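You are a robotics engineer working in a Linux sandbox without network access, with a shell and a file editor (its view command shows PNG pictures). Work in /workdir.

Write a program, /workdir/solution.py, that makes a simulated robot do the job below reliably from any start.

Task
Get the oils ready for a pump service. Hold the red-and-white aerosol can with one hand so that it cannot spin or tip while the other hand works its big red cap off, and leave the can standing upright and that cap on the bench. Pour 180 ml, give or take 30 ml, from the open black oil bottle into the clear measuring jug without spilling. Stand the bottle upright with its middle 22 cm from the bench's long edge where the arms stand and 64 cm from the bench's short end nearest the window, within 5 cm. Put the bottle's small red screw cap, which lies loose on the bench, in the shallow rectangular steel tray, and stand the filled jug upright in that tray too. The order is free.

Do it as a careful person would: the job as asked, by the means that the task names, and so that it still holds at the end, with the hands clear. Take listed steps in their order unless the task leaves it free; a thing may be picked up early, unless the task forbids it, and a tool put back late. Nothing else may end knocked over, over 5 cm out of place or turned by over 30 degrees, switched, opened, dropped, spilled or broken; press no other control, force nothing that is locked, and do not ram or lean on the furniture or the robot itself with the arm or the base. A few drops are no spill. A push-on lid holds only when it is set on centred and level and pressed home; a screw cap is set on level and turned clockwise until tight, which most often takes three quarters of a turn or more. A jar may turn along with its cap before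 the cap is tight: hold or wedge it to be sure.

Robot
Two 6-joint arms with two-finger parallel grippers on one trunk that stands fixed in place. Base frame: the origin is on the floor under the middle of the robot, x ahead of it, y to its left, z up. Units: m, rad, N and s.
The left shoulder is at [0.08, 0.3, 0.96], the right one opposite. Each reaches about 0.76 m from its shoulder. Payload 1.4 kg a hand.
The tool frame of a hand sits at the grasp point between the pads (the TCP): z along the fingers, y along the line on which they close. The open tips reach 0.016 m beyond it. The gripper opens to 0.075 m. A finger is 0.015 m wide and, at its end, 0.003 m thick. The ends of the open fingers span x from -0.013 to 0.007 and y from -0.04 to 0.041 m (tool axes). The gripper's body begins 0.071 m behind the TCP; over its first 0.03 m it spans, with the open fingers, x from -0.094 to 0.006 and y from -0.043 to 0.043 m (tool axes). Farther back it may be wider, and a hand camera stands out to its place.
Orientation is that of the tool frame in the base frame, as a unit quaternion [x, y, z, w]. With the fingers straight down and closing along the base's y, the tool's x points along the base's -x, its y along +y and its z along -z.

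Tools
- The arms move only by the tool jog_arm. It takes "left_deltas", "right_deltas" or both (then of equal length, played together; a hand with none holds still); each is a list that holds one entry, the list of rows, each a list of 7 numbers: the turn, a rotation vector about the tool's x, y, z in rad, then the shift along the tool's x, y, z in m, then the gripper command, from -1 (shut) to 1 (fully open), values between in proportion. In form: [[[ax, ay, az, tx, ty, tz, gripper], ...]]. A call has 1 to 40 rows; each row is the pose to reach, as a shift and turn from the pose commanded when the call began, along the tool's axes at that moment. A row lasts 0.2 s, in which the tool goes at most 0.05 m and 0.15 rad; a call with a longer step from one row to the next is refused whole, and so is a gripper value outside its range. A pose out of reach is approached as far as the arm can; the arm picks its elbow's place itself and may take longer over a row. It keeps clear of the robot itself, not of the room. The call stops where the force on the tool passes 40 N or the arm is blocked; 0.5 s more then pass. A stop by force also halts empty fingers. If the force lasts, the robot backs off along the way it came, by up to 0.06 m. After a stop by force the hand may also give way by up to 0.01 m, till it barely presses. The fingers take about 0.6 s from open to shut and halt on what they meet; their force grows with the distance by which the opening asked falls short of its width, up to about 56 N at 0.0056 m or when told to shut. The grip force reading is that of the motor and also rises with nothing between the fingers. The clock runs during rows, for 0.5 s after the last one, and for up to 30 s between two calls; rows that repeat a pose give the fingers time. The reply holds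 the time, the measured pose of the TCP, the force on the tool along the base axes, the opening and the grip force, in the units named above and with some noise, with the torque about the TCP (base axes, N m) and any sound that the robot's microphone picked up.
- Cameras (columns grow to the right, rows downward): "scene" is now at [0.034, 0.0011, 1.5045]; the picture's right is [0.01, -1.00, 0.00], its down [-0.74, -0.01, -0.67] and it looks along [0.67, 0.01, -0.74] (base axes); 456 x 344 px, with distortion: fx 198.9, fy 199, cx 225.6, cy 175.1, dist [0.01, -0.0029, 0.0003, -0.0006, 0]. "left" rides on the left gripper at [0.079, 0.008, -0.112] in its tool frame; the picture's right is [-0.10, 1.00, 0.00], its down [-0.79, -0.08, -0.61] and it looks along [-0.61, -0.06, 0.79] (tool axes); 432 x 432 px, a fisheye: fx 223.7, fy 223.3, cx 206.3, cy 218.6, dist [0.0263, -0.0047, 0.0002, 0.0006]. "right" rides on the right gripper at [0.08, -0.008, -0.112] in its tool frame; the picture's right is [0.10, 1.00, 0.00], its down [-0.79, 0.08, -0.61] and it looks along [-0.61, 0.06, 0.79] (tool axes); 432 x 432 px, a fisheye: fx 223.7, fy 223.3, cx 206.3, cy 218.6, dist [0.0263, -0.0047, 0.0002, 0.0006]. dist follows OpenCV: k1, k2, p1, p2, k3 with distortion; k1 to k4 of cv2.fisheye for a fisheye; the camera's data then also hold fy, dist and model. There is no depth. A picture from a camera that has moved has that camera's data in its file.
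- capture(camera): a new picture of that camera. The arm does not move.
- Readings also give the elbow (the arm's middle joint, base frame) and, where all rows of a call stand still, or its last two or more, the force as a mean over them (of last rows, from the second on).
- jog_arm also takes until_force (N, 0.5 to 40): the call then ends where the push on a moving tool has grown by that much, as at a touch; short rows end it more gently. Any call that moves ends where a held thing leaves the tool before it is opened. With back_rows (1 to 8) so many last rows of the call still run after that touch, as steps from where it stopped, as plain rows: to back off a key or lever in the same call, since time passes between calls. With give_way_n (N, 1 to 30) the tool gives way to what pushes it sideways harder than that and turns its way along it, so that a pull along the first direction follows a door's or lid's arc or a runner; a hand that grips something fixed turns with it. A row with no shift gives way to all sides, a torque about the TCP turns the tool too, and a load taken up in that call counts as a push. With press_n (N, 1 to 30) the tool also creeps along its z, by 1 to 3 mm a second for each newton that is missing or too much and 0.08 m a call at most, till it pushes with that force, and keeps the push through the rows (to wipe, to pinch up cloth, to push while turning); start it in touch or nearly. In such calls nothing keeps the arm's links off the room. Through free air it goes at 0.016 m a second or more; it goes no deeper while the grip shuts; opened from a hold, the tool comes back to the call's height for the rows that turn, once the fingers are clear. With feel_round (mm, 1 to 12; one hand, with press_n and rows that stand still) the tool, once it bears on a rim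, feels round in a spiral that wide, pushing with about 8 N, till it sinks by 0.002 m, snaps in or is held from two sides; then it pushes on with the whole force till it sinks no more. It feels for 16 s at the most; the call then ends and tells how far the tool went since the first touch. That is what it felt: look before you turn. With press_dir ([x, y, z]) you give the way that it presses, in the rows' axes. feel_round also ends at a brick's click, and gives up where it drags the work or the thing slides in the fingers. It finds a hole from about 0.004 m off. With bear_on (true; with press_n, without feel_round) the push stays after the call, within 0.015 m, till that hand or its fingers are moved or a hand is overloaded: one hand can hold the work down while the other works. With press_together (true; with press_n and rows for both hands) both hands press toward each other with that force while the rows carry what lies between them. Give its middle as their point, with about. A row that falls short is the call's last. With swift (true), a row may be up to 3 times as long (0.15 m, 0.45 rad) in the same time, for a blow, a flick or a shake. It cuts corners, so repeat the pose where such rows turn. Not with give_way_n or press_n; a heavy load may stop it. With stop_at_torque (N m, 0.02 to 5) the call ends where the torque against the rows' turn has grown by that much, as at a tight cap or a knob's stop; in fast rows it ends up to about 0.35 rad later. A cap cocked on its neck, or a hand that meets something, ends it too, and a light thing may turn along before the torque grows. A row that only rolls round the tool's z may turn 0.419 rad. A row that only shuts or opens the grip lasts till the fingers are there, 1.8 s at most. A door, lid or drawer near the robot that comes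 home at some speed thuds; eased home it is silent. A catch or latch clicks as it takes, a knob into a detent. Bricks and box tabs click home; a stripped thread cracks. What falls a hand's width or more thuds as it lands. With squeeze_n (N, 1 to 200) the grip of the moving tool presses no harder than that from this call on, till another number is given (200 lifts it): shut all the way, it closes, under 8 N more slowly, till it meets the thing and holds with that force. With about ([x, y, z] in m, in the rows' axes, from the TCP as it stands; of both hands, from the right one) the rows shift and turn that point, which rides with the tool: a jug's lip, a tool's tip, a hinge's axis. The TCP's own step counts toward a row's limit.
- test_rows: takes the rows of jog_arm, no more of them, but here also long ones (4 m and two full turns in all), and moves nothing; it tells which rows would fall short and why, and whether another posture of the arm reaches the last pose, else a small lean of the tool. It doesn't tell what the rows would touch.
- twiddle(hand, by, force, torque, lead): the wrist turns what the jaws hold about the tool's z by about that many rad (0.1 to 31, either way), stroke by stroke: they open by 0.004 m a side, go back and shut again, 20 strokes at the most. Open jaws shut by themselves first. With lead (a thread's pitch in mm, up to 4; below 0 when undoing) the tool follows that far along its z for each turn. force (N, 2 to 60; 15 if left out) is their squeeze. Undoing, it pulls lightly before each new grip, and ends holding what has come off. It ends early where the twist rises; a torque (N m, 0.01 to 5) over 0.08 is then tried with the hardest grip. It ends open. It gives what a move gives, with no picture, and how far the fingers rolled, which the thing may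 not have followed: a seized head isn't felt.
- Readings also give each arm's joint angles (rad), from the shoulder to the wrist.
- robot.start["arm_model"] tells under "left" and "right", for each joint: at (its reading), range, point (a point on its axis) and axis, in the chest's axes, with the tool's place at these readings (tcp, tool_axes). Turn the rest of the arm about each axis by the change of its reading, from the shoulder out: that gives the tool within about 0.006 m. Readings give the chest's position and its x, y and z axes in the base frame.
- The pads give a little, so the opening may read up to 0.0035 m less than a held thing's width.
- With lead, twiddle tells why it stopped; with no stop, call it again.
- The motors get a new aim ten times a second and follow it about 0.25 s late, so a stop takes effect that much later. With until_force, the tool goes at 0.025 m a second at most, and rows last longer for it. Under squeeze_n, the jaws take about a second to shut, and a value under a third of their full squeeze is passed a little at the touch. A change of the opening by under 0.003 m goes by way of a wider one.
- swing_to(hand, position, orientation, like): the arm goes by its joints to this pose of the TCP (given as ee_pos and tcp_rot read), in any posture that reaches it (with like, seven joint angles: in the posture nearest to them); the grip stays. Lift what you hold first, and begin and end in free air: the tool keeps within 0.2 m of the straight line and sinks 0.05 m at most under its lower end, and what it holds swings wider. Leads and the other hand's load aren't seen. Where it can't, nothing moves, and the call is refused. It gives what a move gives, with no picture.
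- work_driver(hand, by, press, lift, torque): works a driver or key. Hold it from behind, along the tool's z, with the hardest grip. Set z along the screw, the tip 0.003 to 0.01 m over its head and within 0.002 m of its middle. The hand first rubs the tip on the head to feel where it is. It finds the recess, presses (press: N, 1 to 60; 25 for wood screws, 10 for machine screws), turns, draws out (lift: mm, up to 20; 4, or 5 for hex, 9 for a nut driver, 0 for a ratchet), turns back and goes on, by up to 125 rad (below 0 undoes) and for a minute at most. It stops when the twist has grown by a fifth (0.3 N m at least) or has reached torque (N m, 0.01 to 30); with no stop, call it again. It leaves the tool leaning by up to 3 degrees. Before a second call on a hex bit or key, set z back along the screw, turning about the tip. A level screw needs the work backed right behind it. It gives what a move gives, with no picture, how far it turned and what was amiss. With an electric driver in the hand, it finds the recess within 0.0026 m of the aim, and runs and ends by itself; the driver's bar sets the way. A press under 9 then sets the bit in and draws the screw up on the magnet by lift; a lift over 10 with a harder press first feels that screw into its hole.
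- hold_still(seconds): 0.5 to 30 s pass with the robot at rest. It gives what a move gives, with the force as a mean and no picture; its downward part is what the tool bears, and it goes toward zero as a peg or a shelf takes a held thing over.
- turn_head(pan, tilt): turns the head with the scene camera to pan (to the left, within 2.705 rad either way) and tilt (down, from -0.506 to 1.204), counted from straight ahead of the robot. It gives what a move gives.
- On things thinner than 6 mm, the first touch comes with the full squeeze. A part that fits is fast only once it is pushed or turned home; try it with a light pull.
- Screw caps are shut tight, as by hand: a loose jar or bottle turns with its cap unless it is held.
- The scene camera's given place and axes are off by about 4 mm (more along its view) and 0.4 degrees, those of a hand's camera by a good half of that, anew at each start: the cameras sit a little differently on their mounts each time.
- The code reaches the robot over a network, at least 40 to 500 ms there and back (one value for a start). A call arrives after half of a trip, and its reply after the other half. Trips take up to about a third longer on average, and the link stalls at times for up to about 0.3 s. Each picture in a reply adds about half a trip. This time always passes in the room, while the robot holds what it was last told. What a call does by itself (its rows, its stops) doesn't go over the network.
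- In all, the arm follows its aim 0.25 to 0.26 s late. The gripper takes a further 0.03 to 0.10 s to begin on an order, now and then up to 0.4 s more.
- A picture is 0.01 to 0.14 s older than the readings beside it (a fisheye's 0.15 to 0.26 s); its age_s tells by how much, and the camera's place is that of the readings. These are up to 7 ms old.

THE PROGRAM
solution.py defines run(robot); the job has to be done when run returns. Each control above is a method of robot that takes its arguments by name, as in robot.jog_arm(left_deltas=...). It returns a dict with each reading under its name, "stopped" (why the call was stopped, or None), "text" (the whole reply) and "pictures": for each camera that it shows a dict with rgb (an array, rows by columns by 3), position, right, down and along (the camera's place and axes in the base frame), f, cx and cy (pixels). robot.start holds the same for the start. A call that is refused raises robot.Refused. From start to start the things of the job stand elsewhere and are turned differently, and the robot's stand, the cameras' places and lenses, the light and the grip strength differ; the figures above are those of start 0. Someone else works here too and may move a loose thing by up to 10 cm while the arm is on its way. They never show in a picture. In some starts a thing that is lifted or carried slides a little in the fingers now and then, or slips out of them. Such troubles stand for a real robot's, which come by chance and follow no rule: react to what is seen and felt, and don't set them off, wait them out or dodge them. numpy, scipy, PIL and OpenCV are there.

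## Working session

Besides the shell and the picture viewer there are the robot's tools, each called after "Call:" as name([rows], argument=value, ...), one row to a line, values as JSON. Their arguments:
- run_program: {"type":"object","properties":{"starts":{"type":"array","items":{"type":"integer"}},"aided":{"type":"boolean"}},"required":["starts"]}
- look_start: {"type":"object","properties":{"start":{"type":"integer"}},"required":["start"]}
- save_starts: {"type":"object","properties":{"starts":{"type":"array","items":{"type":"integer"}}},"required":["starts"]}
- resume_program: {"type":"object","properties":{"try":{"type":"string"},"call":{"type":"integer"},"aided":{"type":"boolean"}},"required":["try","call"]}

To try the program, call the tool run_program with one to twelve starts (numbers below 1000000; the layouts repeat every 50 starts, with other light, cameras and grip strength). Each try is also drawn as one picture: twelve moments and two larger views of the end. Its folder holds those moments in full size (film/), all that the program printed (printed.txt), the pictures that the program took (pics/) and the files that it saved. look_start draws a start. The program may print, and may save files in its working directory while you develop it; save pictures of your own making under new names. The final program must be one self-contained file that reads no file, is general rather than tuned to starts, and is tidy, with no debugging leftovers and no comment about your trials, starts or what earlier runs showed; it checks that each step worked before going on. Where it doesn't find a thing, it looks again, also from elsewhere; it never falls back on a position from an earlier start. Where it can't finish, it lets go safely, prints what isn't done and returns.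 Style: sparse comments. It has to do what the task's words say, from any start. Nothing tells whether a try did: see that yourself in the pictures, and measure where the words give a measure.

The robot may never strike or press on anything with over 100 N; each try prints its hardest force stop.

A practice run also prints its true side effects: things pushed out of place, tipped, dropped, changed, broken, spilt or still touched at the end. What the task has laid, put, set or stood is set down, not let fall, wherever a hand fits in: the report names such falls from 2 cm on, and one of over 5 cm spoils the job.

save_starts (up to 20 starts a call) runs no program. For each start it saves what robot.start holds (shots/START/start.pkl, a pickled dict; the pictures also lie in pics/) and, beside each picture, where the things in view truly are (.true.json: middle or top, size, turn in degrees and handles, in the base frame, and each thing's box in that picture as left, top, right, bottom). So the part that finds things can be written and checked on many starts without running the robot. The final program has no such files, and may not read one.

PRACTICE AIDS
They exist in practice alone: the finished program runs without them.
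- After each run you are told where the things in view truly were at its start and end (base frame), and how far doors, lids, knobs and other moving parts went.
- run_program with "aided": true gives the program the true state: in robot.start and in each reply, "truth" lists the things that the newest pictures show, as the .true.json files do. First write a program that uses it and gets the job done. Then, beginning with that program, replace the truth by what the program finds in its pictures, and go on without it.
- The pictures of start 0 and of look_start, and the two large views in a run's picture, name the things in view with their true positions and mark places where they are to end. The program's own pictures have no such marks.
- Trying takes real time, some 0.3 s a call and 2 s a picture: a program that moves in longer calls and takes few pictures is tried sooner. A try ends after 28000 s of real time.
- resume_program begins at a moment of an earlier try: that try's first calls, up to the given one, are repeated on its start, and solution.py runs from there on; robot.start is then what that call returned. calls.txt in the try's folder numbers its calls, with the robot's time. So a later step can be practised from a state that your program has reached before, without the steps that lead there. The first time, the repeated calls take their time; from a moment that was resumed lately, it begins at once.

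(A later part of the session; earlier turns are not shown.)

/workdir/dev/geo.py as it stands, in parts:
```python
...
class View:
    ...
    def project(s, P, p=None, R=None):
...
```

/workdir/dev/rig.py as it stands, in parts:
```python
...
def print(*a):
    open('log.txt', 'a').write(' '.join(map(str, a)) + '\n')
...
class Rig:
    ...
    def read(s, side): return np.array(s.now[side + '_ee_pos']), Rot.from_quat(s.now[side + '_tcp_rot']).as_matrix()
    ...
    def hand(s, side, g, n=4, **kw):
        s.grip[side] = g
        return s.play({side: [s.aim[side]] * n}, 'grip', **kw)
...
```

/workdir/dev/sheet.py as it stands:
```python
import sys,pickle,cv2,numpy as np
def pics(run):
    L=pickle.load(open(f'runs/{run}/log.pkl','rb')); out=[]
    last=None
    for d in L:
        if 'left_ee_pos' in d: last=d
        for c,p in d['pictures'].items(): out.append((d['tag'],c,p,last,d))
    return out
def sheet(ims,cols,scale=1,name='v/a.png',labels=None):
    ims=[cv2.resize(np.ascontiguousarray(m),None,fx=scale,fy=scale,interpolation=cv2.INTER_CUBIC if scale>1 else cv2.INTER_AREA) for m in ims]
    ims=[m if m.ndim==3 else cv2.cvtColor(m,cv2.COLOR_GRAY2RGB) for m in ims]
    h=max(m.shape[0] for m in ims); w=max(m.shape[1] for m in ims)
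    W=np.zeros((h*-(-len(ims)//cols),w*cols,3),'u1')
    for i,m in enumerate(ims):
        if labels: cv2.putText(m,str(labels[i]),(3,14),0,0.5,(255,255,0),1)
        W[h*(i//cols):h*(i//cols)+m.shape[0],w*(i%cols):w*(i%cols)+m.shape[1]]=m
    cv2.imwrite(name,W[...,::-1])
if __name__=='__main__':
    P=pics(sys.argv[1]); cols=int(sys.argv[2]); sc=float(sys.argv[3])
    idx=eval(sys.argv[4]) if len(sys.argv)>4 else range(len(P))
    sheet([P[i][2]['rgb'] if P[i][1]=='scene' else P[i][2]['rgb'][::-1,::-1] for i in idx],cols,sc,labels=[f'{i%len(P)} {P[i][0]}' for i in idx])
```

View /workdir/v/a.png

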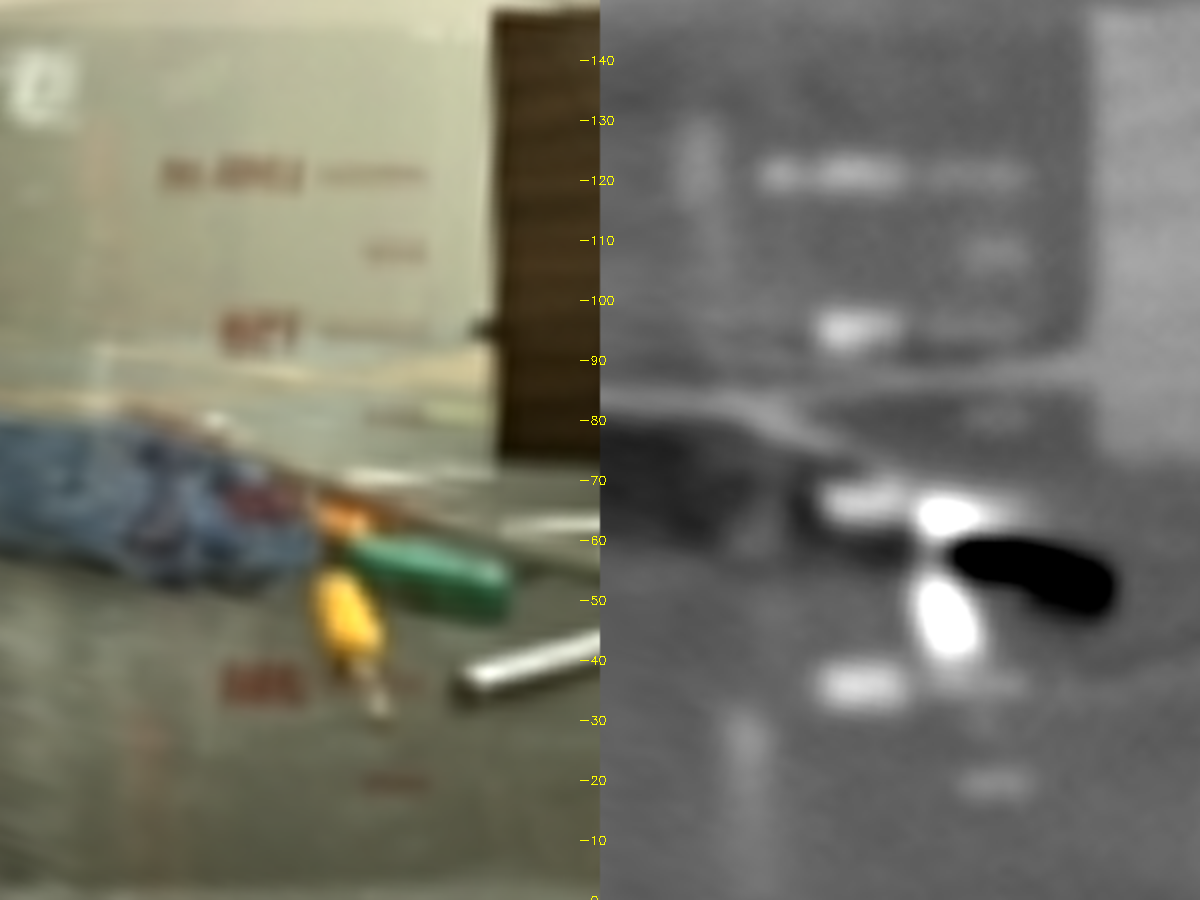

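```bash
cd /workdir
cat > dev/lay.py <<'E'
import json,numpy as np
def things(n):
    T=[]
    for c in ('scene','left','right'):
        T+=json.load(open(f'/workdir/shots/{n}/pics/000_{c}.true.json'))['things']
    return T
def parse(T):
    L={}
    for t in T:
        k=t['name']
        if k.startswith('front'): L['edge']=t['top'][0]-.125; L['end']=t['top'][1]-.73
        if 'centre' not in t or 'size' not in t: continue
        k={'motor oil bottle':'bottle','measuring jug':'jug','penetrating oil can':'can','steel parts tray':'tray','stripped engine':'engine','24 mm spanner':'spanner'}.get(k,k)
        if k=='lid': k='big' if t['size'][0]>.05 else 'small'
        c=np.array(t['centre']); y=np.radians(t['yaw'])
        if k=='jug': c=c-.012*np.array([np.cos(y),np.sin(y),0])
        L[k]=np.r_[c[:2],y]; L[k+'_z']=c[2]; L[k+'_tilt']=t.get('tilt',0)
    return L
if __name__=='__main__':
    import cv2
    W=np.full((5*330,8*240,3),255,'u1')
    for n in range(40):
        L=parse(things(n))
        print(n,'edge %.2f'%L['edge'],*[f"{k[:3]} {L[k][0]:.2f} {L[k][1]:.2f} {np.degrees(L[k][2]):4.0f} |" for k in ('can','bottle','jug','small','tray') if k in L])
    print(set(t['name'] for n in range(40) for t in things(n)))
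    print([t for t in things(0) if 'engine' in t['name']][0])
E
python dev/lay.py; cat runs/009_start0/log.txt | cut -c1-190 | sed -n 22,62p
```

```text
0 edge 0.39 can 0.53 -0.37  138 | bot 0.48 -0.17   24 | jug 0.61 0.07   90 | sma 0.50 -0.03  -90 | tra 0.52 0.32 -131 |
1 edge 0.34 can 0.42 -0.12   93 | bot 0.64 -0.09  -80 | jug 0.45 0.16    0 | sma 0.45 0.02  -90 | tra 0.48 0.34   69 |
2 edge 0.34 can 0.47 -0.22  111 | bot 0.57 -0.05  -27 | jug 0.59 0.10   90 | sma 0.45 0.02  -90 | tra 0.42 0.23 -107 |
3 edge 0.34 can 0.48 -0.27 -121 | bot 0.51 -0.13 -120 | jug 0.52 0.08  -90 | sma 0.45 -0.03  -90 | tra 0.43 0.28 -143 |
4 edge 0.39 can 0.58 -0.26  109 | bot 0.60 -0.11    0 | jug 0.49 0.03    5 | sma 0.50 -0.08  -90 | tra 0.47 0.22 -170 |
5 edge 0.34 can 0.49 -0.30   -8 | bot 0.59 -0.13   49 | jug 0.49 0.09  -12 | sma 0.45 -0.03  -90 | tra 0.45 0.30 -167 |
6 edge 0.39 can 0.42 -0.17 -169 | bot 0.67 -0.16   16 | jug 0.48 0.11   21 | sma 0.50 -0.03  -90 | tra 0.49 0.30    7 |
7 edge 0.34 can 0.42 -0.19 -115 | bot 0.60 -0.13  177 | jug 0.54 0.04   98 | sma 0.45 -0.08  -90 | tra 0.46 0.28  114 |
8 edge 0.34 can 0.43 -0.21   46 | bot 0.57 -0.17 -131 | jug 0.52 0.03  -90 | sma 0.45 -0.08  -90 | tra 0.46 0.23   13 |
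9 edge 0.34 can 0.53 -0.29   12 | bot 0.40 -0.08    0 | jug 0.58 0.10   99 | sma 0.45 0.02  -90 | tra 0.50 0.43  -87 |
10 edge 0.34 can 0.51 -0.21 -101 | bot 0.62 -0.15  -57 | jug 0.56 0.06   94 | sma 0.45 -0.03  -90 | tra 0.53 0.28  180 |
11 edge 0.39 can 0.46 -0.37  -81 | bot 0.52 -0.20    4 | jug 0.63 0.05   -2 | sma 0.50 -0.08  -90 | tra 0.48 0.30  -33 |
12 edge 0.29 can 0.33 -0.29    2 | bot 0.43 -0.29  -84 | jug 0.41 0.08 -169 | sma 0.40 -0.08  -90 | tra 0.40 0.31  -60 |
13 edge 0.34 can 0.53 -0.23   75 | bot 0.40 -0.09  152 | jug 0.53 0.17  172 | sma 0.45 0.02  -90 | tra 0.47 0.40  -64 |
14 edge 0.34 can 0.40 -0.24  -20 | bot 0.60 0.00   58 | jug 0.41 0.15   28 | sma 0.45 0.02  -90 | tra 0.59 0.34    5 |
15 edge 0.34 can 0.41 -0.20  113 | bot 0.58 -0.07  -53 | jug 0.58 0.10  118 | sma 0.45 0.02  -90 | tra 0.42 0.35   49 |
16 edge 0.39 can 0.43 -0.18    1 | bot 0.48 -0.05 -175 | jug 0.57 0.13  -90 | sma 0.50 0.02  -90 | tra 0.52 0.40  151 |
17 edge 0.34 can 0.41 -0.26 -134 | bot 0.55 -0.17  159 | jug 0.59 0.03  -85 | sma 0.45 -0.08  -90 | tra 0.47 0.27 -131 |
18 edge 0.34 can 0.37 -0.22   93 | bot 0.48 -0.17 -111 | jug 0.56 0.09  -13 | sma 0.45 -0.03  -90 | tra 0.49 0.36 -114 |
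19 edge 0.34 can 0.48 -0.23  -39 | bot 0.59 -0.08 -175 | jug 0.60 0.10  179 | sma 0.45 -0.03  -90 | tra 0.50 0.29   88 |
20 edge 0.39 can 0.47 -0.26    1 | bot 0.55 -0.07  146 | jug 0.58 0.12  178 | sma 0.50 0.02  -90 | tra 0.57 0.29 -166 |
21 edge 0.29 can 0.41 -0.13 -147 | bot 0.59 -0.10   94 | jug 0.50 0.08 -175 | sma 0.40 -0.03  -90 | tra 0.41 0.27  -31 |
22 edge 0.34 can 0.38 -0.14  -19 | bot 0.62 -0.16 -144 | jug 0.51 0.13   87 | sma 0.45 -0.03  -90 | tra 0.47 0.36 -144 |
23 edge 0.34 can 0.59 -0.25  -87 | bot 0.39 -0.18  -49 | jug 0.58 0.06   11 | sma 0.45 -0.08  -90 | tra 0.44 0.27  -33 |
24 edge 0.34 can 0.46 -0.37   41 | bot 0.51 -0.10    0 | jug 0.43 0.09 -175 | sma 0.45 -0.03  -90 | tra 0.57 0.27  168 |
25 edge 0.34 can 0.45 -0.25  -66 | bot 0.41 -0.09   -2 | jug 0.52 0.13  -90 | sma 0.45 0.02  -90 | tra 0.43 0.32   84 |
26 edge 0.39 can 0.49 -0.34  -74 | bot 0.51 -0.17 -179 | jug 0.57 0.13  -90 | sma 0.50 0.02  -90 | tra 0.49 0.36  -48 |
27 edge 0.39 can 0.57 -0.23  -26 | bot 0.47 -0.09 -154 | jug 0.57 0.13  -90 | sma 0.50 0.02  -90 | tra 0.61 0.30  169 |
28 edge 0.39 can 0.51 -0.26  149 | bot 0.62 -0.10  152 | jug 0.57 0.08  -90 | sma 0.50 -0.03  -90 | tra 0.48 0.30   64 |
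29 edge 0.34 can 0.48 -0.42  176 | bot 0.46 -0.24  -87 | jug 0.46 0.02  174 | sma 0.45 -0.08  -90 | tra 0.49 0.21   22 |
30 edge 0.29 can 0.36 -0.16   54 | bot 0.55 -0.10  161 | jug 0.49 0.09   -4 | sma 0.40 -0.03  -90 | tra 0.40 0.36   -2 |
31 edge 0.34 can 0.48 -0.27 -165 | bot 0.66 -0.10  -89 | jug 0.49 0.08  175 | sma 0.45 -0.03  -90 | tra 0.52 0.38   89 |
32 edge 0.44 can 0.53 -0.32  -72 | bot 0.66 -0.03  -53 | jug 0.62 0.12    8 | sma 0.55 -0.03  -90 | tra 0.58 0.29  171 |
33 edge 0.39 can 0.56 -0.24  -29 | bot 0.66 -0.14   71 | jug 0.60 0.09 -176 | sma 0.50 -0.03  -90 | tra 0.52 0.30  153 |
34 edge 0.39 can 0.53 -0.29  -64 | bot 0.65 -0.07  -25 | jug 0.46 0.15  -92 | sma 0.50 0.02  -90 | tra 0.48 0.36   50 |
35 edge 0.34 can 0.43 -0.28  104 | bot 0.61 -0.09   75 | jug 0.50 0.13  169 | sma 0.45 0.02  -90 | tra 0.58 0.32 -169 |
36 edge 0.44 can 0.53 -0.29   76 | bot 0.59 -0.12  179 | jug 0.66 0.09  -89 | sma 0.55 -0.03  -90 | tra 0.53 0.35  -56 |
37 edge 0.34 can 0.46 -0.42  -75 | bot 0.49 -0.19  -14 | jug 0.52 0.03  -90 | sma 0.45 -0.08  -90 | tra 0.46 0.22  -98 |
38 edge 0.34 can 0.49 -0.36   65 | bot 0.48 -0.13  146 | jug 0.55 0.06  -86 | sma 0.45 -0.03  -90 | tra 0.47 0.27  -84 |
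39 edge 0.34 can 0.40 -0.15   79 | bot 0.53 -0.13   81 | jug 0.54 0.07 -174 | sma 0.45 -0.03  -90 | tra 0.45 0.30 -126 |
{'primer bulb', 'long T-spanner', 'measuring jug', 'clutch rotor', 'lid', 'choke lever', 'stripped engine', 'front strip of the bench', 'clutch drum', 'penetrating oil can', 'short T-spanner', '4.5 mm T-handle hex key', 'small screwdriver', 'steel parts tray', 'loose clutch', '10 mm spanner', '24 mm spanner', 'motor oil bottle', 'green screwdriver'}
{'name': 'stripped engine', 'centre': [0.651, 0.647, 0.844], 'size': [0.214, 0.219, 0.128], 'yaw': -90.0, 'tilt': 0, 'foot_top_z': [0.78, 0.908], 'box': [67, 147, 108, 194]}
jgo l t 73.2 p [468.7 126.9 994.5] err [ 1.4 -2.  -4.5] [ 0.4  0.6 -0.5] F [-4.7, 3.5, -1.6] T [-0.11, -0.05, -0.01] w 0.0748 0.1  
look left [2.6 1.4 2.9] [ 0.  -0.3 -0. ] 0.266 0.43
go l t 75.8 p [471.8 126.4 896.4] err [-1.7 -1.5 -6.4] [ 0.   0.4 -0.4] F [-1.1, 0.7, 3.4] T [0.04, 0.11, -0.02] w 0.0748 0.1  
look left [0.5 0.3 1.5] [0.3 0.3 0. ] 0.135 0.46
jgo r t 81.2 p [ 363.2 -223.8 1069.3] err [-0.9  0.9  0.7] [-0.1 -0.5  0.5] F [2.8, -1.4, 2.3] T [0.02, 0.06, -0.02] w 0.075 0.1  
look right [-1.5 -1.3  1.2] [ 0.1 -0.1 -0.2] 0.288 0.34
go r t 84.5 p [ 382.2 -215.4  893.6] err [-1.7  0.6 -3.6] [0.2 0.3 0. ] F [0.5, -1.1, 3.2] T [-0.05, 0.09, 0.0] w 0.075 0.0  
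settle r t 85.4 p [ 380.3 -215.6  888.5] err [0.2 0.8 1.5] [0.1 0.1 0.3] F [-0.8, -1.1, 2.0] T [-0.06, 0.05, -0.02] w 0.075 0.0  
settle r t 86.4 p [ 380.  -213.8  888.6] err [ 0.5 -0.9  1.4] [-0.3  0.1 -0.2] F [-1.1, -0.3, -0.6] T [-0.05, -0.04, 0.0] w 0.075 0.2  
settle r t 87.3 p [ 378.  -214.7  886.7] err [ 2.5 -0.1  3.3] [-0.  -0.7 -0.1] F [-0.7, 0.9, -2.4] T [0.0, -0.04, -0.03] w 0.075 0.1  
go r t 88.6 p [ 424.3 -194.1  869.6] err [ 1.9 -0.3  0.4] [ 0.2 -0.9 -0.1] F [-2.1, -1.8, 5.0] T [-0.01, 0.13, 0.07] w 0.075 0.0  
settle r t 89.5 p [ 427.6 -193.7  870.4] err [-1.4 -0.7 -0.4] [-0.1  0.1 -0.2] F [0.0, 0.3, 3.0] T [-0.06, 0.04, 0.01] w 0.075 0.2  
settle r t 90.5 p [ 427.3 -194.6  870.5] err [-1.1  0.2 -0.5] [0.  0.6 0.2] F [1.8, 0.6, 0.5] T [0.0, -0.01, -0.01] w 0.075 0.0  
go r t 92.1 p [ 468.2 -176.9  868.2] err [3.7 2.9 1.8] [ 0.3 -0.3  0. ] F [-2.5, -0.8, 3.0] T [-0.04, 0.05, 0.03] w 0.075 0.1  
grip r t 93.8 p [ 468.7 -175.5  868.9] err [3.2 1.5 1.1] [ 0.1  0.1 -0.1] F [-1.7, -0.6, 4.3] T [-0.08, 0.18, -0.03] w 0.0568 55.6  
go r t 97.0 p [ 458.3 -178.4  953.2] err [13.6  4.4 36.8] [ 1.6 -6.   0.2] F [1.1, 0.2, -7.4] T [-0.02, -0.09, 0.03] w 0.0568 56.7  
load 5.744748010346979 mm/N 6.3
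weigh r t 98.2 p [ 472.7 -175.1  989.7] err [-0.8  1.   0.3] [ 0.3 -0.5  0.1] F [-0.3, 0.1, -5.2] T [-0.08, 0.07, 0.01] w 0.0568 55.6  
go r t 100.9 p [666.8 -42.4 995.2] err [  0.7   3.8 -20.2] [-0.8  1.4  0.5] F [-10.9, -3.5, -4.5] T [0.03, -0.04, -0.03] w 0.0568 56.0  
settle r t 101.8 p [666.  -38.2 974.7] err [ 1.5 -0.5  0.3] [ 0.2 -0.1 -0.1] F [-5.0, -2.4, -4.4] T [0.0, 0.01, -0.05] w 0.0568 56.2  
settle r t 102.8 p [666.8 -38.5 975. ] err [ 0.7 -0.2 -0. ] [ 0.1 -0.  -0.1] F [-5.7, -2.8, -3.4] T [-0.05, 0.04, -0.06] w 0.0568 56.0  
 r t 106.8 p [667.  -30.2 964.3] err [-1.9 -5.  -3.4] [-0.6 -0.2 -0.8] F [0.4, 1.1, -1.1] T [0.04, 0.23, 0.01] w 0.0567 55.9  
settle r t 107.8 p [665.4 -34.3 959. ] err [-0.3 -0.9  2. ] [ 0.  -0.1 -0.1] F [-0.6, -0.5, -0.2] T [0.05, 0.16, 0.03] w 0.0567 55.8  
settle r t 108.8 p [665.6 -35.2 958.7] err [-0.5 -0.   2.3] [ 0.5  0.1 -0.1] F [2.9, 1.4, -0.6] T [0.04, 0.24, 0.04] w 0.0567 55.8  
settle r t 109.7 p [664.6 -35.7 956.6] err [0.5 0.5 4.4] [ 0.4 -0.2  0. ] F [2.7, 1.2, -2.1] T [-0.01, 0.17, 0.06] w 0.0567 56.1  
tilt55 r t 112.9 p [668.6 -40.7 965.6] err [ 0.3  0.1 -4.4] [-0.2  0.3  0.2] F [-1.8, 0.3, -1.6] T [0.06, 0.19, 0.0] w 0.0567 55.6  
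tilt60 r t 116.1 p [671.1 -44.7 967.2] err [ 1.1 -0.8 -4.7] [-0.2  0.3  0.3] F [-0.9, -0.2, -2.4] T [0.05, 0.22, 0.01] w 0.0567 55.8  
tilt65 r t 119.4 p [675.  -49.8 970.4] err [-0.   0.1 -5.3] [-0.4  0.1  0.1] F [-0.7, 0.8, -1.6] T [0.06, 0.15, -0.04] w 0.0567 55.8  
tilt70 r t 122.6 p [677.6 -54.3 973.9] err [-0.2  1.2 -4.9] [-0.1  0.2  0.5] F [-0.6, -0.7, -1.3] T [0.0, 0.18, -0.02] w 0.0567 55.7  
tilt75 r t 125.9 p [679.1 -55.7 978.3] err [ 0.1 -0.1 -3.9] [-0.2  0.2  0.4] F [0.7, 0.6, -1.9] T [0.03, 0.21, 0.03] w 0.0567 55.4  
tilt80 r t 129.1 p [679.6 -58.3 985.7] err [ 1.   0.5 -4.4] [0.1 0.3 0.1] F [-0.2, 0.7, -1.5] T [0.02, 0.17, 0.01] w 0.0567 55.6  
tilt82 r t 132.2 p [680.2 -58.7 988.6] err [ 0.7  0.4 -4.1] [-0.1  0.3  0.1] F [0.2, -0.1, -1.7] T [0.03, 0.14, 0.04] w 0.0567 55.3  
tilt84 r t 135.2 p [680.  -59.2 991.1] err [ 1.2  0.5 -3.1] [ 0.1  0.5 -0. ] F [-0.1, -0.2, -1.0] T [0.02, 0.17, 0.05] w 0.0567 56.0  
tilt86 r t 138.3 p [680.2 -60.2 993.6] err [ 1.2  1.1 -1.8] [0.3 0.2 0. ] F [-3.1, 0.3, -1.6] T [0.03, 0.13, 0.04] w 0.0567 56.1  
tilt88 r t 141.3 p [680.4 -59.9 995.1] err [1.1 0.6 0.6] [ 0.6 -0.1  0.1] F [-1.3, -0.9, -1.5] T [-0.02, 0.14, 0.02] w 0.0567 55.1  
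tilt90 r t 144.4 p [680.5 -60.4 998.3] err [1.1 1.1 1.7] [ 0.6 -0.2  0.1] F [-0.6, 0.0, -2.3] T [-0.01, 0.12, -0.02] w 0.0567 55.6  
tilt92 r t 147.5 p [ 680.8  -60.5 1002.2] err [0.8 1.3 2.1] [ 0.6 -0.1  0.1] F [-1.8, -0.8, -2.0] T [-0.04, 0.15, 0.05] w 0.0567 55.6  
tilt94 r t 150.5 p [ 680.6  -60.3 1005.9] err [0.9 1.2 2.8] [1.  0.  0.2] F [-0.5, -0.7, -2.3] T [-0.04, 0.15, 0.07] w 0.0567 55.6  
tilt96 r t 153.6 p [ 680.4  -60.1 1010.4] err [0.9 1.3 2.7] [0.7 0.1 0.3] F [-1.7, -0.9, -2.8] T [-0.1, 0.19, 0.05] w 0.0567 55.5  
tilt98 r t 156.6 p [ 679.8  -60.5 1019. ] err [ 1.1  2.2 -1.6] [0.8 1.3 0.5] F [0.6, 0.7, -4.3] T [-0.1, 0.2, 0.0] w 0.0564 54.7  
tilt100 r t 159.7 p [ 679.4  -60.4 1026.8] err [ 1.1  2.6 -5.1] [0.4 1.9 0.6] F [-0.3, -0.5, -3.8] T [-0.08, 0.14, -0.02] w 0.0564 54.2  
```

```bash
cd /workdir; mkdir -p dev/src; cat > dev/src/a_geo.py <<'E'
"""Uncaps the aerosol can, pours 180 ml of oil, and puts the bottle, its cap and the jug in their places."""
import itertools
from dataclasses import dataclass, replace

import cv2
import numpy as np
from scipy.spatial.transform import Rotation

BENCH_Z = 0.78
UP = np.array([0., 0., 1.])
SIDES = ('left', 'right')


class Trouble(Exception):
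    """A step did not work and may be tried again."""


# ---------------------------------------------------------------- geometry

def rot(v):
    v = np.asarray(v, float)
    return Rotation.from_rotvec(v.reshape(-1, 3)).as_matrix().reshape(v.shape + (3,))


def rotvec(R):
    return Rotation.from_matrix(R.reshape(-1, 3, 3)).as_rotvec().reshape(R.shape[:-1])


def turn(axis, angle):
    return rot(np.multiply.outer(angle, np.eye(3)[axis]))


def heading(angle):
    return np.stack([np.cos(angle), np.sin(angle), np.zeros_like(angle)], -1)


def bearing(v):
    return np.arctan2(v[..., 1], v[..., 0])


def wrap(angle, period=2 * np.pi):
    return (angle + period / 2) % period - period / 2


def apart(a, b):
    return np.hypot(*(np.asarray(a)[:2] - np.asarray(b)[:2]))


def grid(*axes):
    return np.stack(np.meshgrid(*axes, indexing='ij'), -1).reshape(-1, len(axes))


def aimed(azimuth, dip, roll=0.):
    """Tool axes for fingers that point along an azimuth and dip below the horizontal."""
    return turn(2, azimuth) @ turn(1, np.pi / 2 + np.asarray(dip)) @ turn(2, roll)


def pose(p, R):
    p, R = np.asarray(p, float), np.asarray(R)
    T = np.zeros(np.broadcast_shapes(p.shape[:-1], R.shape[:-2]) + (4, 4))
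    T[..., :3, :3], T[..., :3, 3], T[..., 3, 3] = R, p, 1
    return T


def moved(T, shift):
    return pose(T[..., :3, 3] + shift, T[..., :3, :3])


def apply(T, points):
    return points @ np.swapaxes(T[..., :3, :3], -1, -2) + T[..., None, :3, 3]


def offset(a, b):
    """Shift and turn from pose a to pose b, in base axes."""
    return np.concatenate([b[..., :3, 3] - a[..., :3, 3], rotvec(b[..., :3, :3] @ np.swapaxes(a[..., :3, :3], -1, -2))], -1)


def nudged(T, d):
    return pose(T[..., :3, 3] + d[..., :3], rot(d[..., 3:]) @ T[..., :3, :3])


def line(a, b, step=0.02, swing=0.07):
    d = offset(a, b)
    n = int(max(np.linalg.norm(d[:3]) / step, np.linalg.norm(d[3:]) / swing)) + 1
    return nudged(a, np.outer(np.arange(1, n + 1) / n, d))


def lines(*poses):
    return np.concatenate([poses[0][None]] + [line(a, b) for a, b in zip(poses, poses[1:])])

E
cat > dev/src/b_kin.py <<'E'

# ---------------------------------------------------------------- the arms

UPPER, FORE, KINK, WRIST = 0.264, 0.2522, 0.240, 0.0736
TCP_FROM_WRIST = np.array([0.044, 0., 0.167])
BASE = {'left': np.array([0.06, 0.3, 0.96]), 'right': np.array([0.06, -0.3, 0.96])}
LOW = np.array([-2.58, -1.53, 0.245, -1.535, -1.535, -2.059])
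HIGH = np.array([2.58, 2.05, 3.05, 1.535, 1.535, 2.059])
STIFFNESS = np.array([80, 80, 80, 20, 10, 10])
OPEN = 0.075


def chain(side, q):
    """The joints' places and axes, and the tool's pose."""
    A = turn(2, q[..., 0])
    upper, fore, B = (A @ turn(1, a) for a in (q[..., 1], q[..., 1] + q[..., 2] - KINK, q[..., 1:4].sum(-1)))
    shoulder = BASE[side] + 0.02 * A[..., 0]
    elbow = shoulder + UPPER * upper[..., 2]
    pitch = elbow + FORE * fore[..., 2]
    wrist = pitch + WRIST * B[..., 2]
    R = B @ turn(0, q[..., 4]) @ turn(2, q[..., 5])
    places = np.stack([BASE[side] + 0 * wrist, shoulder, elbow, pitch, wrist, wrist], -2)
    axes = np.stack([A[..., 2], A[..., 1], A[..., 1], A[..., 1], B[..., 0], R[..., 2]], -2)
    return places, axes, pose(wrist + R @ TCP_FROM_WRIST, R)


def fk(side, q):
    return chain(side, np.asarray(q, float))[2]


def ik(side, T):
    """Joint angles for tool poses; out of reach, the elbow comes out beyond its range."""
    R = T[..., :3, :3]
    wrist = T[..., :3, 3] - R @ TCP_FROM_WRIST - BASE[side]
    swing = bearing(wrist)
    M = turn(2, -swing) @ R
    yaw = -np.arcsin(np.clip(M[..., 1, 2], -1, 1))
    pitch = wrap(np.arctan2(M[..., 0, 2], M[..., 2, 2]) - 2) + 2
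    N = turn(0, -yaw) @ turn(1, -pitch) @ M
    r = np.hypot(wrist[..., 0], wrist[..., 1]) - 0.02 - WRIST * np.sin(pitch)
    h = wrist[..., 2] - WRIST * np.cos(pitch)
    c = np.clip((r * r + h * h - UPPER ** 2 - FORE ** 2) / (2 * UPPER * FORE), -1, 1)
    bend = np.arccos(c)
    shoulder = np.arctan2(r, h) - np.arctan2(FORE * np.sin(bend), UPPER + FORE * c)
    return np.stack([swing, shoulder, bend + KINK, pitch - shoulder - bend - KINK, yaw, bearing(N[..., 0])], -1)


def slack(q):
    """How far the nearest joint is from the end of its useful range."""
    return np.minimum(q - LOW - [0, 0, 0.25, 0, 0, 0], HIGH - q).min(-1)


def sag(side, q, point):
    """How far the joints yield to each newton that hangs at a point."""
    places, axes, _ = chain(side, q)
    return -np.cross(axes, point[..., None, :] - places)[..., 2] / STIFFNESS


def finger(width, sign):
    rows = ((0.014, -0.008, 0.003), (0., -0.019, 0.007), (-0.02, -0.037, 0.012), (-0.04, -0.055, 0.018), (-0.055, -0.093, 0.024), (-0.071, -0.094, 0.024))
    return np.array([(x, sign * (width / 2 + y), z) for z, top, thick in rows
                     for x in np.linspace(0.007, top, 2 + int(-top / 0.022)) for y in (0, thick)])


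def palm(width):
    half = max(0.043, width / 2 + 0.024)
    return grid(np.linspace(-0.094, 0.008, 5), np.linspace(-half, half, 5), [-0.071, -0.105])


def hand_balls(width):
    """Spheres (x, y, z, radius) in the tool frame that outline a hand and its camera."""
    points = np.vstack([finger(width, 1), finger(width, -1), palm(width)])
    balls = [(-0.044, 0, -0.13, 0.031), (-0.044, 0, -0.17, 0.033), (0.08, 0, -0.123, 0.021), (0.035, 0, -0.125, 0.02), (0, 0, -0.125, 0.02)]
    return np.vstack([np.c_[points, np.zeros(len(points))], balls])


def arm_balls(side, q, hand):
    """Centres and radii of spheres that outline the arm, with the given ones on its tool."""
    places, axes, T = chain(side, q)
    shoulder, elbow, pitch, wrist = (places[..., i, :] for i in (1, 2, 3, 4))
    back = -axes[..., 4, :]
    links = [shoulder + (elbow - shoulder) * t for t in (0.4, 0.7, 1)] + [elbow + (pitch - elbow) * t for t in (0.2, 0.4, 0.6, 0.8, 1)]
    links += [wrist + 0.06 * back, pitch + 0.05 * back]
    return np.concatenate([np.stack(links, -2), apply(T, hand[:, :3])], -2), np.r_[[0.055] * 6, [0.045] * 4, hand[:, 3]]

E
cat > dev/t13.py <<'E'
import sys; sys.path.insert(0,'dev')
from sheet import *
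exec(open('dev/geo.py').read())
exec(open('dev/src/a_geo.py').read()+open('dev/src/b_kin.py').read())
def joints(side, raw):
    m = -1 if side == 'left' else 1
    return np.array([m * raw[0], raw[1], raw[3], raw[4], m * (raw[5] - np.pi / 2), m * raw[6]])
ims=[]
for run,i in (('009_start0',37),('009_start0',40)):
    tag,c,pic,last,d=pics(run)[i]; v=View(pic); v.p,v.R=d['pose']
    im=cv2.resize(v.rgb,None,fx=3,fy=3,interpolation=cv2.INTER_CUBIC)
    for k,side in enumerate(SIDES):
        q=joints(side,last[side+'_joint angles'])+d['cal'][12*k:12*k+6]
        print(np.abs(ik(side,fk(side,q))-q).max())
        C,r=arm_balls(side,q,hand_balls(last[side+'_grip_width']))
        for c,rr in zip(C,r):
            cv2.circle(im,tuple(np.int32(v.project(c)*3+1)),max(1,int(3*v.f[0]*rr/((c-v.p)@v.R[:,2]))),(0,255,0),1)
    ims.append(im[150:900,100:1250])
sheet(ims,1)
E
python dev/t13.py
```

```text
4.440892098500626e-16
2.220446049250313e-16
4.440892098500626e-16
6.661338147750939e-16
```

View /workdir/v/a.png

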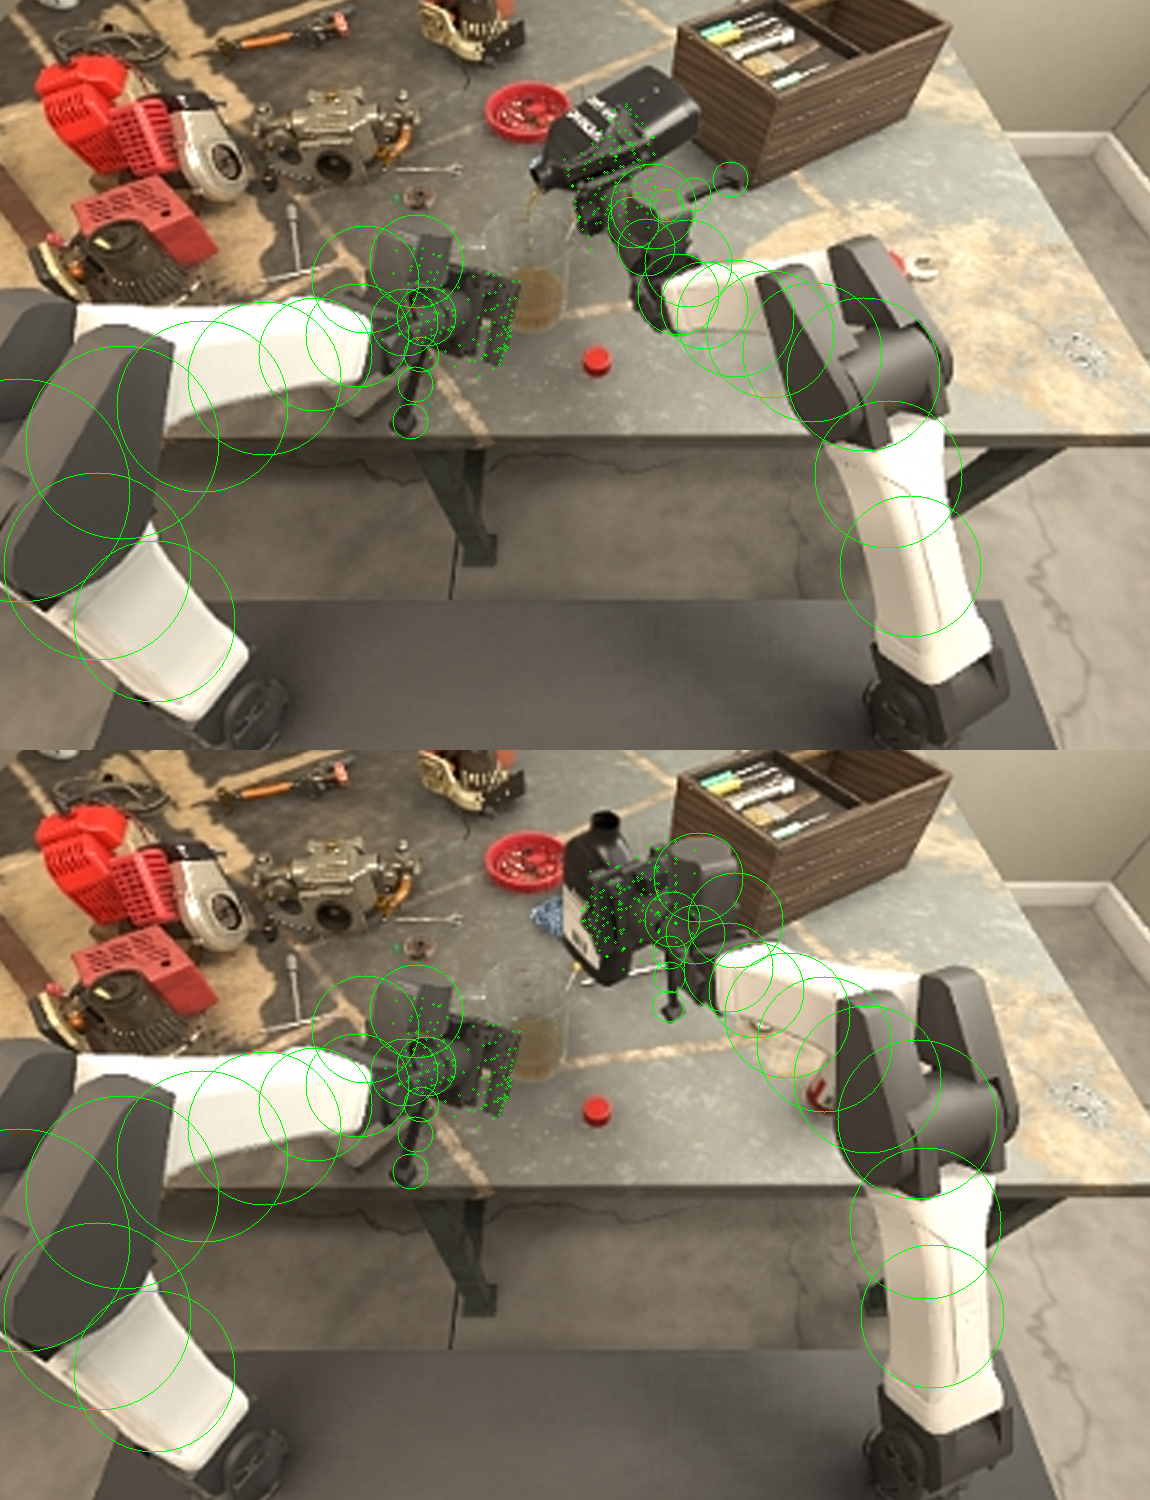

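```bash
cd /workdir; python - <<'E'
s=open('dev/src/b_kin.py').read()
a=s.index("    back = -axes[..., 4, :]")
s=s[:a]+'''    knee = pitch - 0.245 * (turn(2, q[..., 0]) @ turn(1, q[..., 1] + q[..., 2]))[..., 2]
    back = -axes[..., 4, :]
    links = [shoulder + (elbow - shoulder) * t for t in (0.4, 0.7, 1)] + [knee + (pitch - knee) * t for t in (0.05, 0.3, 0.5, 0.68, 0.85, 1)]
    links += [wrist + 0.06 * back, pitch + 0.045 * back]
    return np.concatenate([np.stack(links, -2), apply(T, hand[:, :3])], -2), np.r_[[0.055] * 5, [0.042] * 6, hand[:, 3]]

'''
open('dev/src/b_kin.py','w').write(s)
E
cat > dev/t14.py <<'E'
import sys; sys.path.insert(0,'dev')
from sheet import *
from lay import parse
exec(open('dev/geo.py').read())
exec(open('dev/src/a_geo.py').read())
P=pics('009_start0')
ims=[]
for run,idx in (('009_start0',(9,13,14,15)),):
  for i in idx:
    tag,c,pic,last,d=pics(run)[i]; v=View(pic); v.p,v.R=d['pose']
    B=parse(pics(run)[3][4]['truth'])['bottle']
    u=heading(B[2]); w=np.cross(UP,u)
    e=np.cross(UP,np.r_[B[:2],0]-v.p); e[2]=0; e/=np.linalg.norm(e)
    S,Z=np.meshgrid(np.arange(.08,-.08,-.0004),np.arange(1.03,.76,-.0004))
    pts=np.r_[B[:2],0]+S[...,None]*e+Z[...,None]*UP
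    uv=v.project(pts).astype('f4')
    im=cv2.remap(v.rgb,uv[...,0],uv[...,1],cv2.INTER_CUBIC); im=(255*(im/255.)**.6).astype('u1')
    for z in range(0,250,20): y=int((.25-z/1000)/.0004); cv2.line(im,(0,y),(12,y),(255,255,0)); cv2.putText(im,str(z),(14,y+4),0,.4,(255,255,0))
    ims.append(im); print(i,v.p, np.degrees(bearing(e)-B[2]))
sheet(ims,4)
E
python dev/t14.py
```

```text
9 [ 0.36539281 -0.28631355  1.15315806] 111.17450394693154
13 [0.34678126 0.18699756 0.90847721] -3.3954750369360873
14 [ 0.24218436 -0.28601588  1.08431696] 91.91033436171334
15 [ 0.25569409 -0.27914559  0.88738248] 91.84707297491839
```

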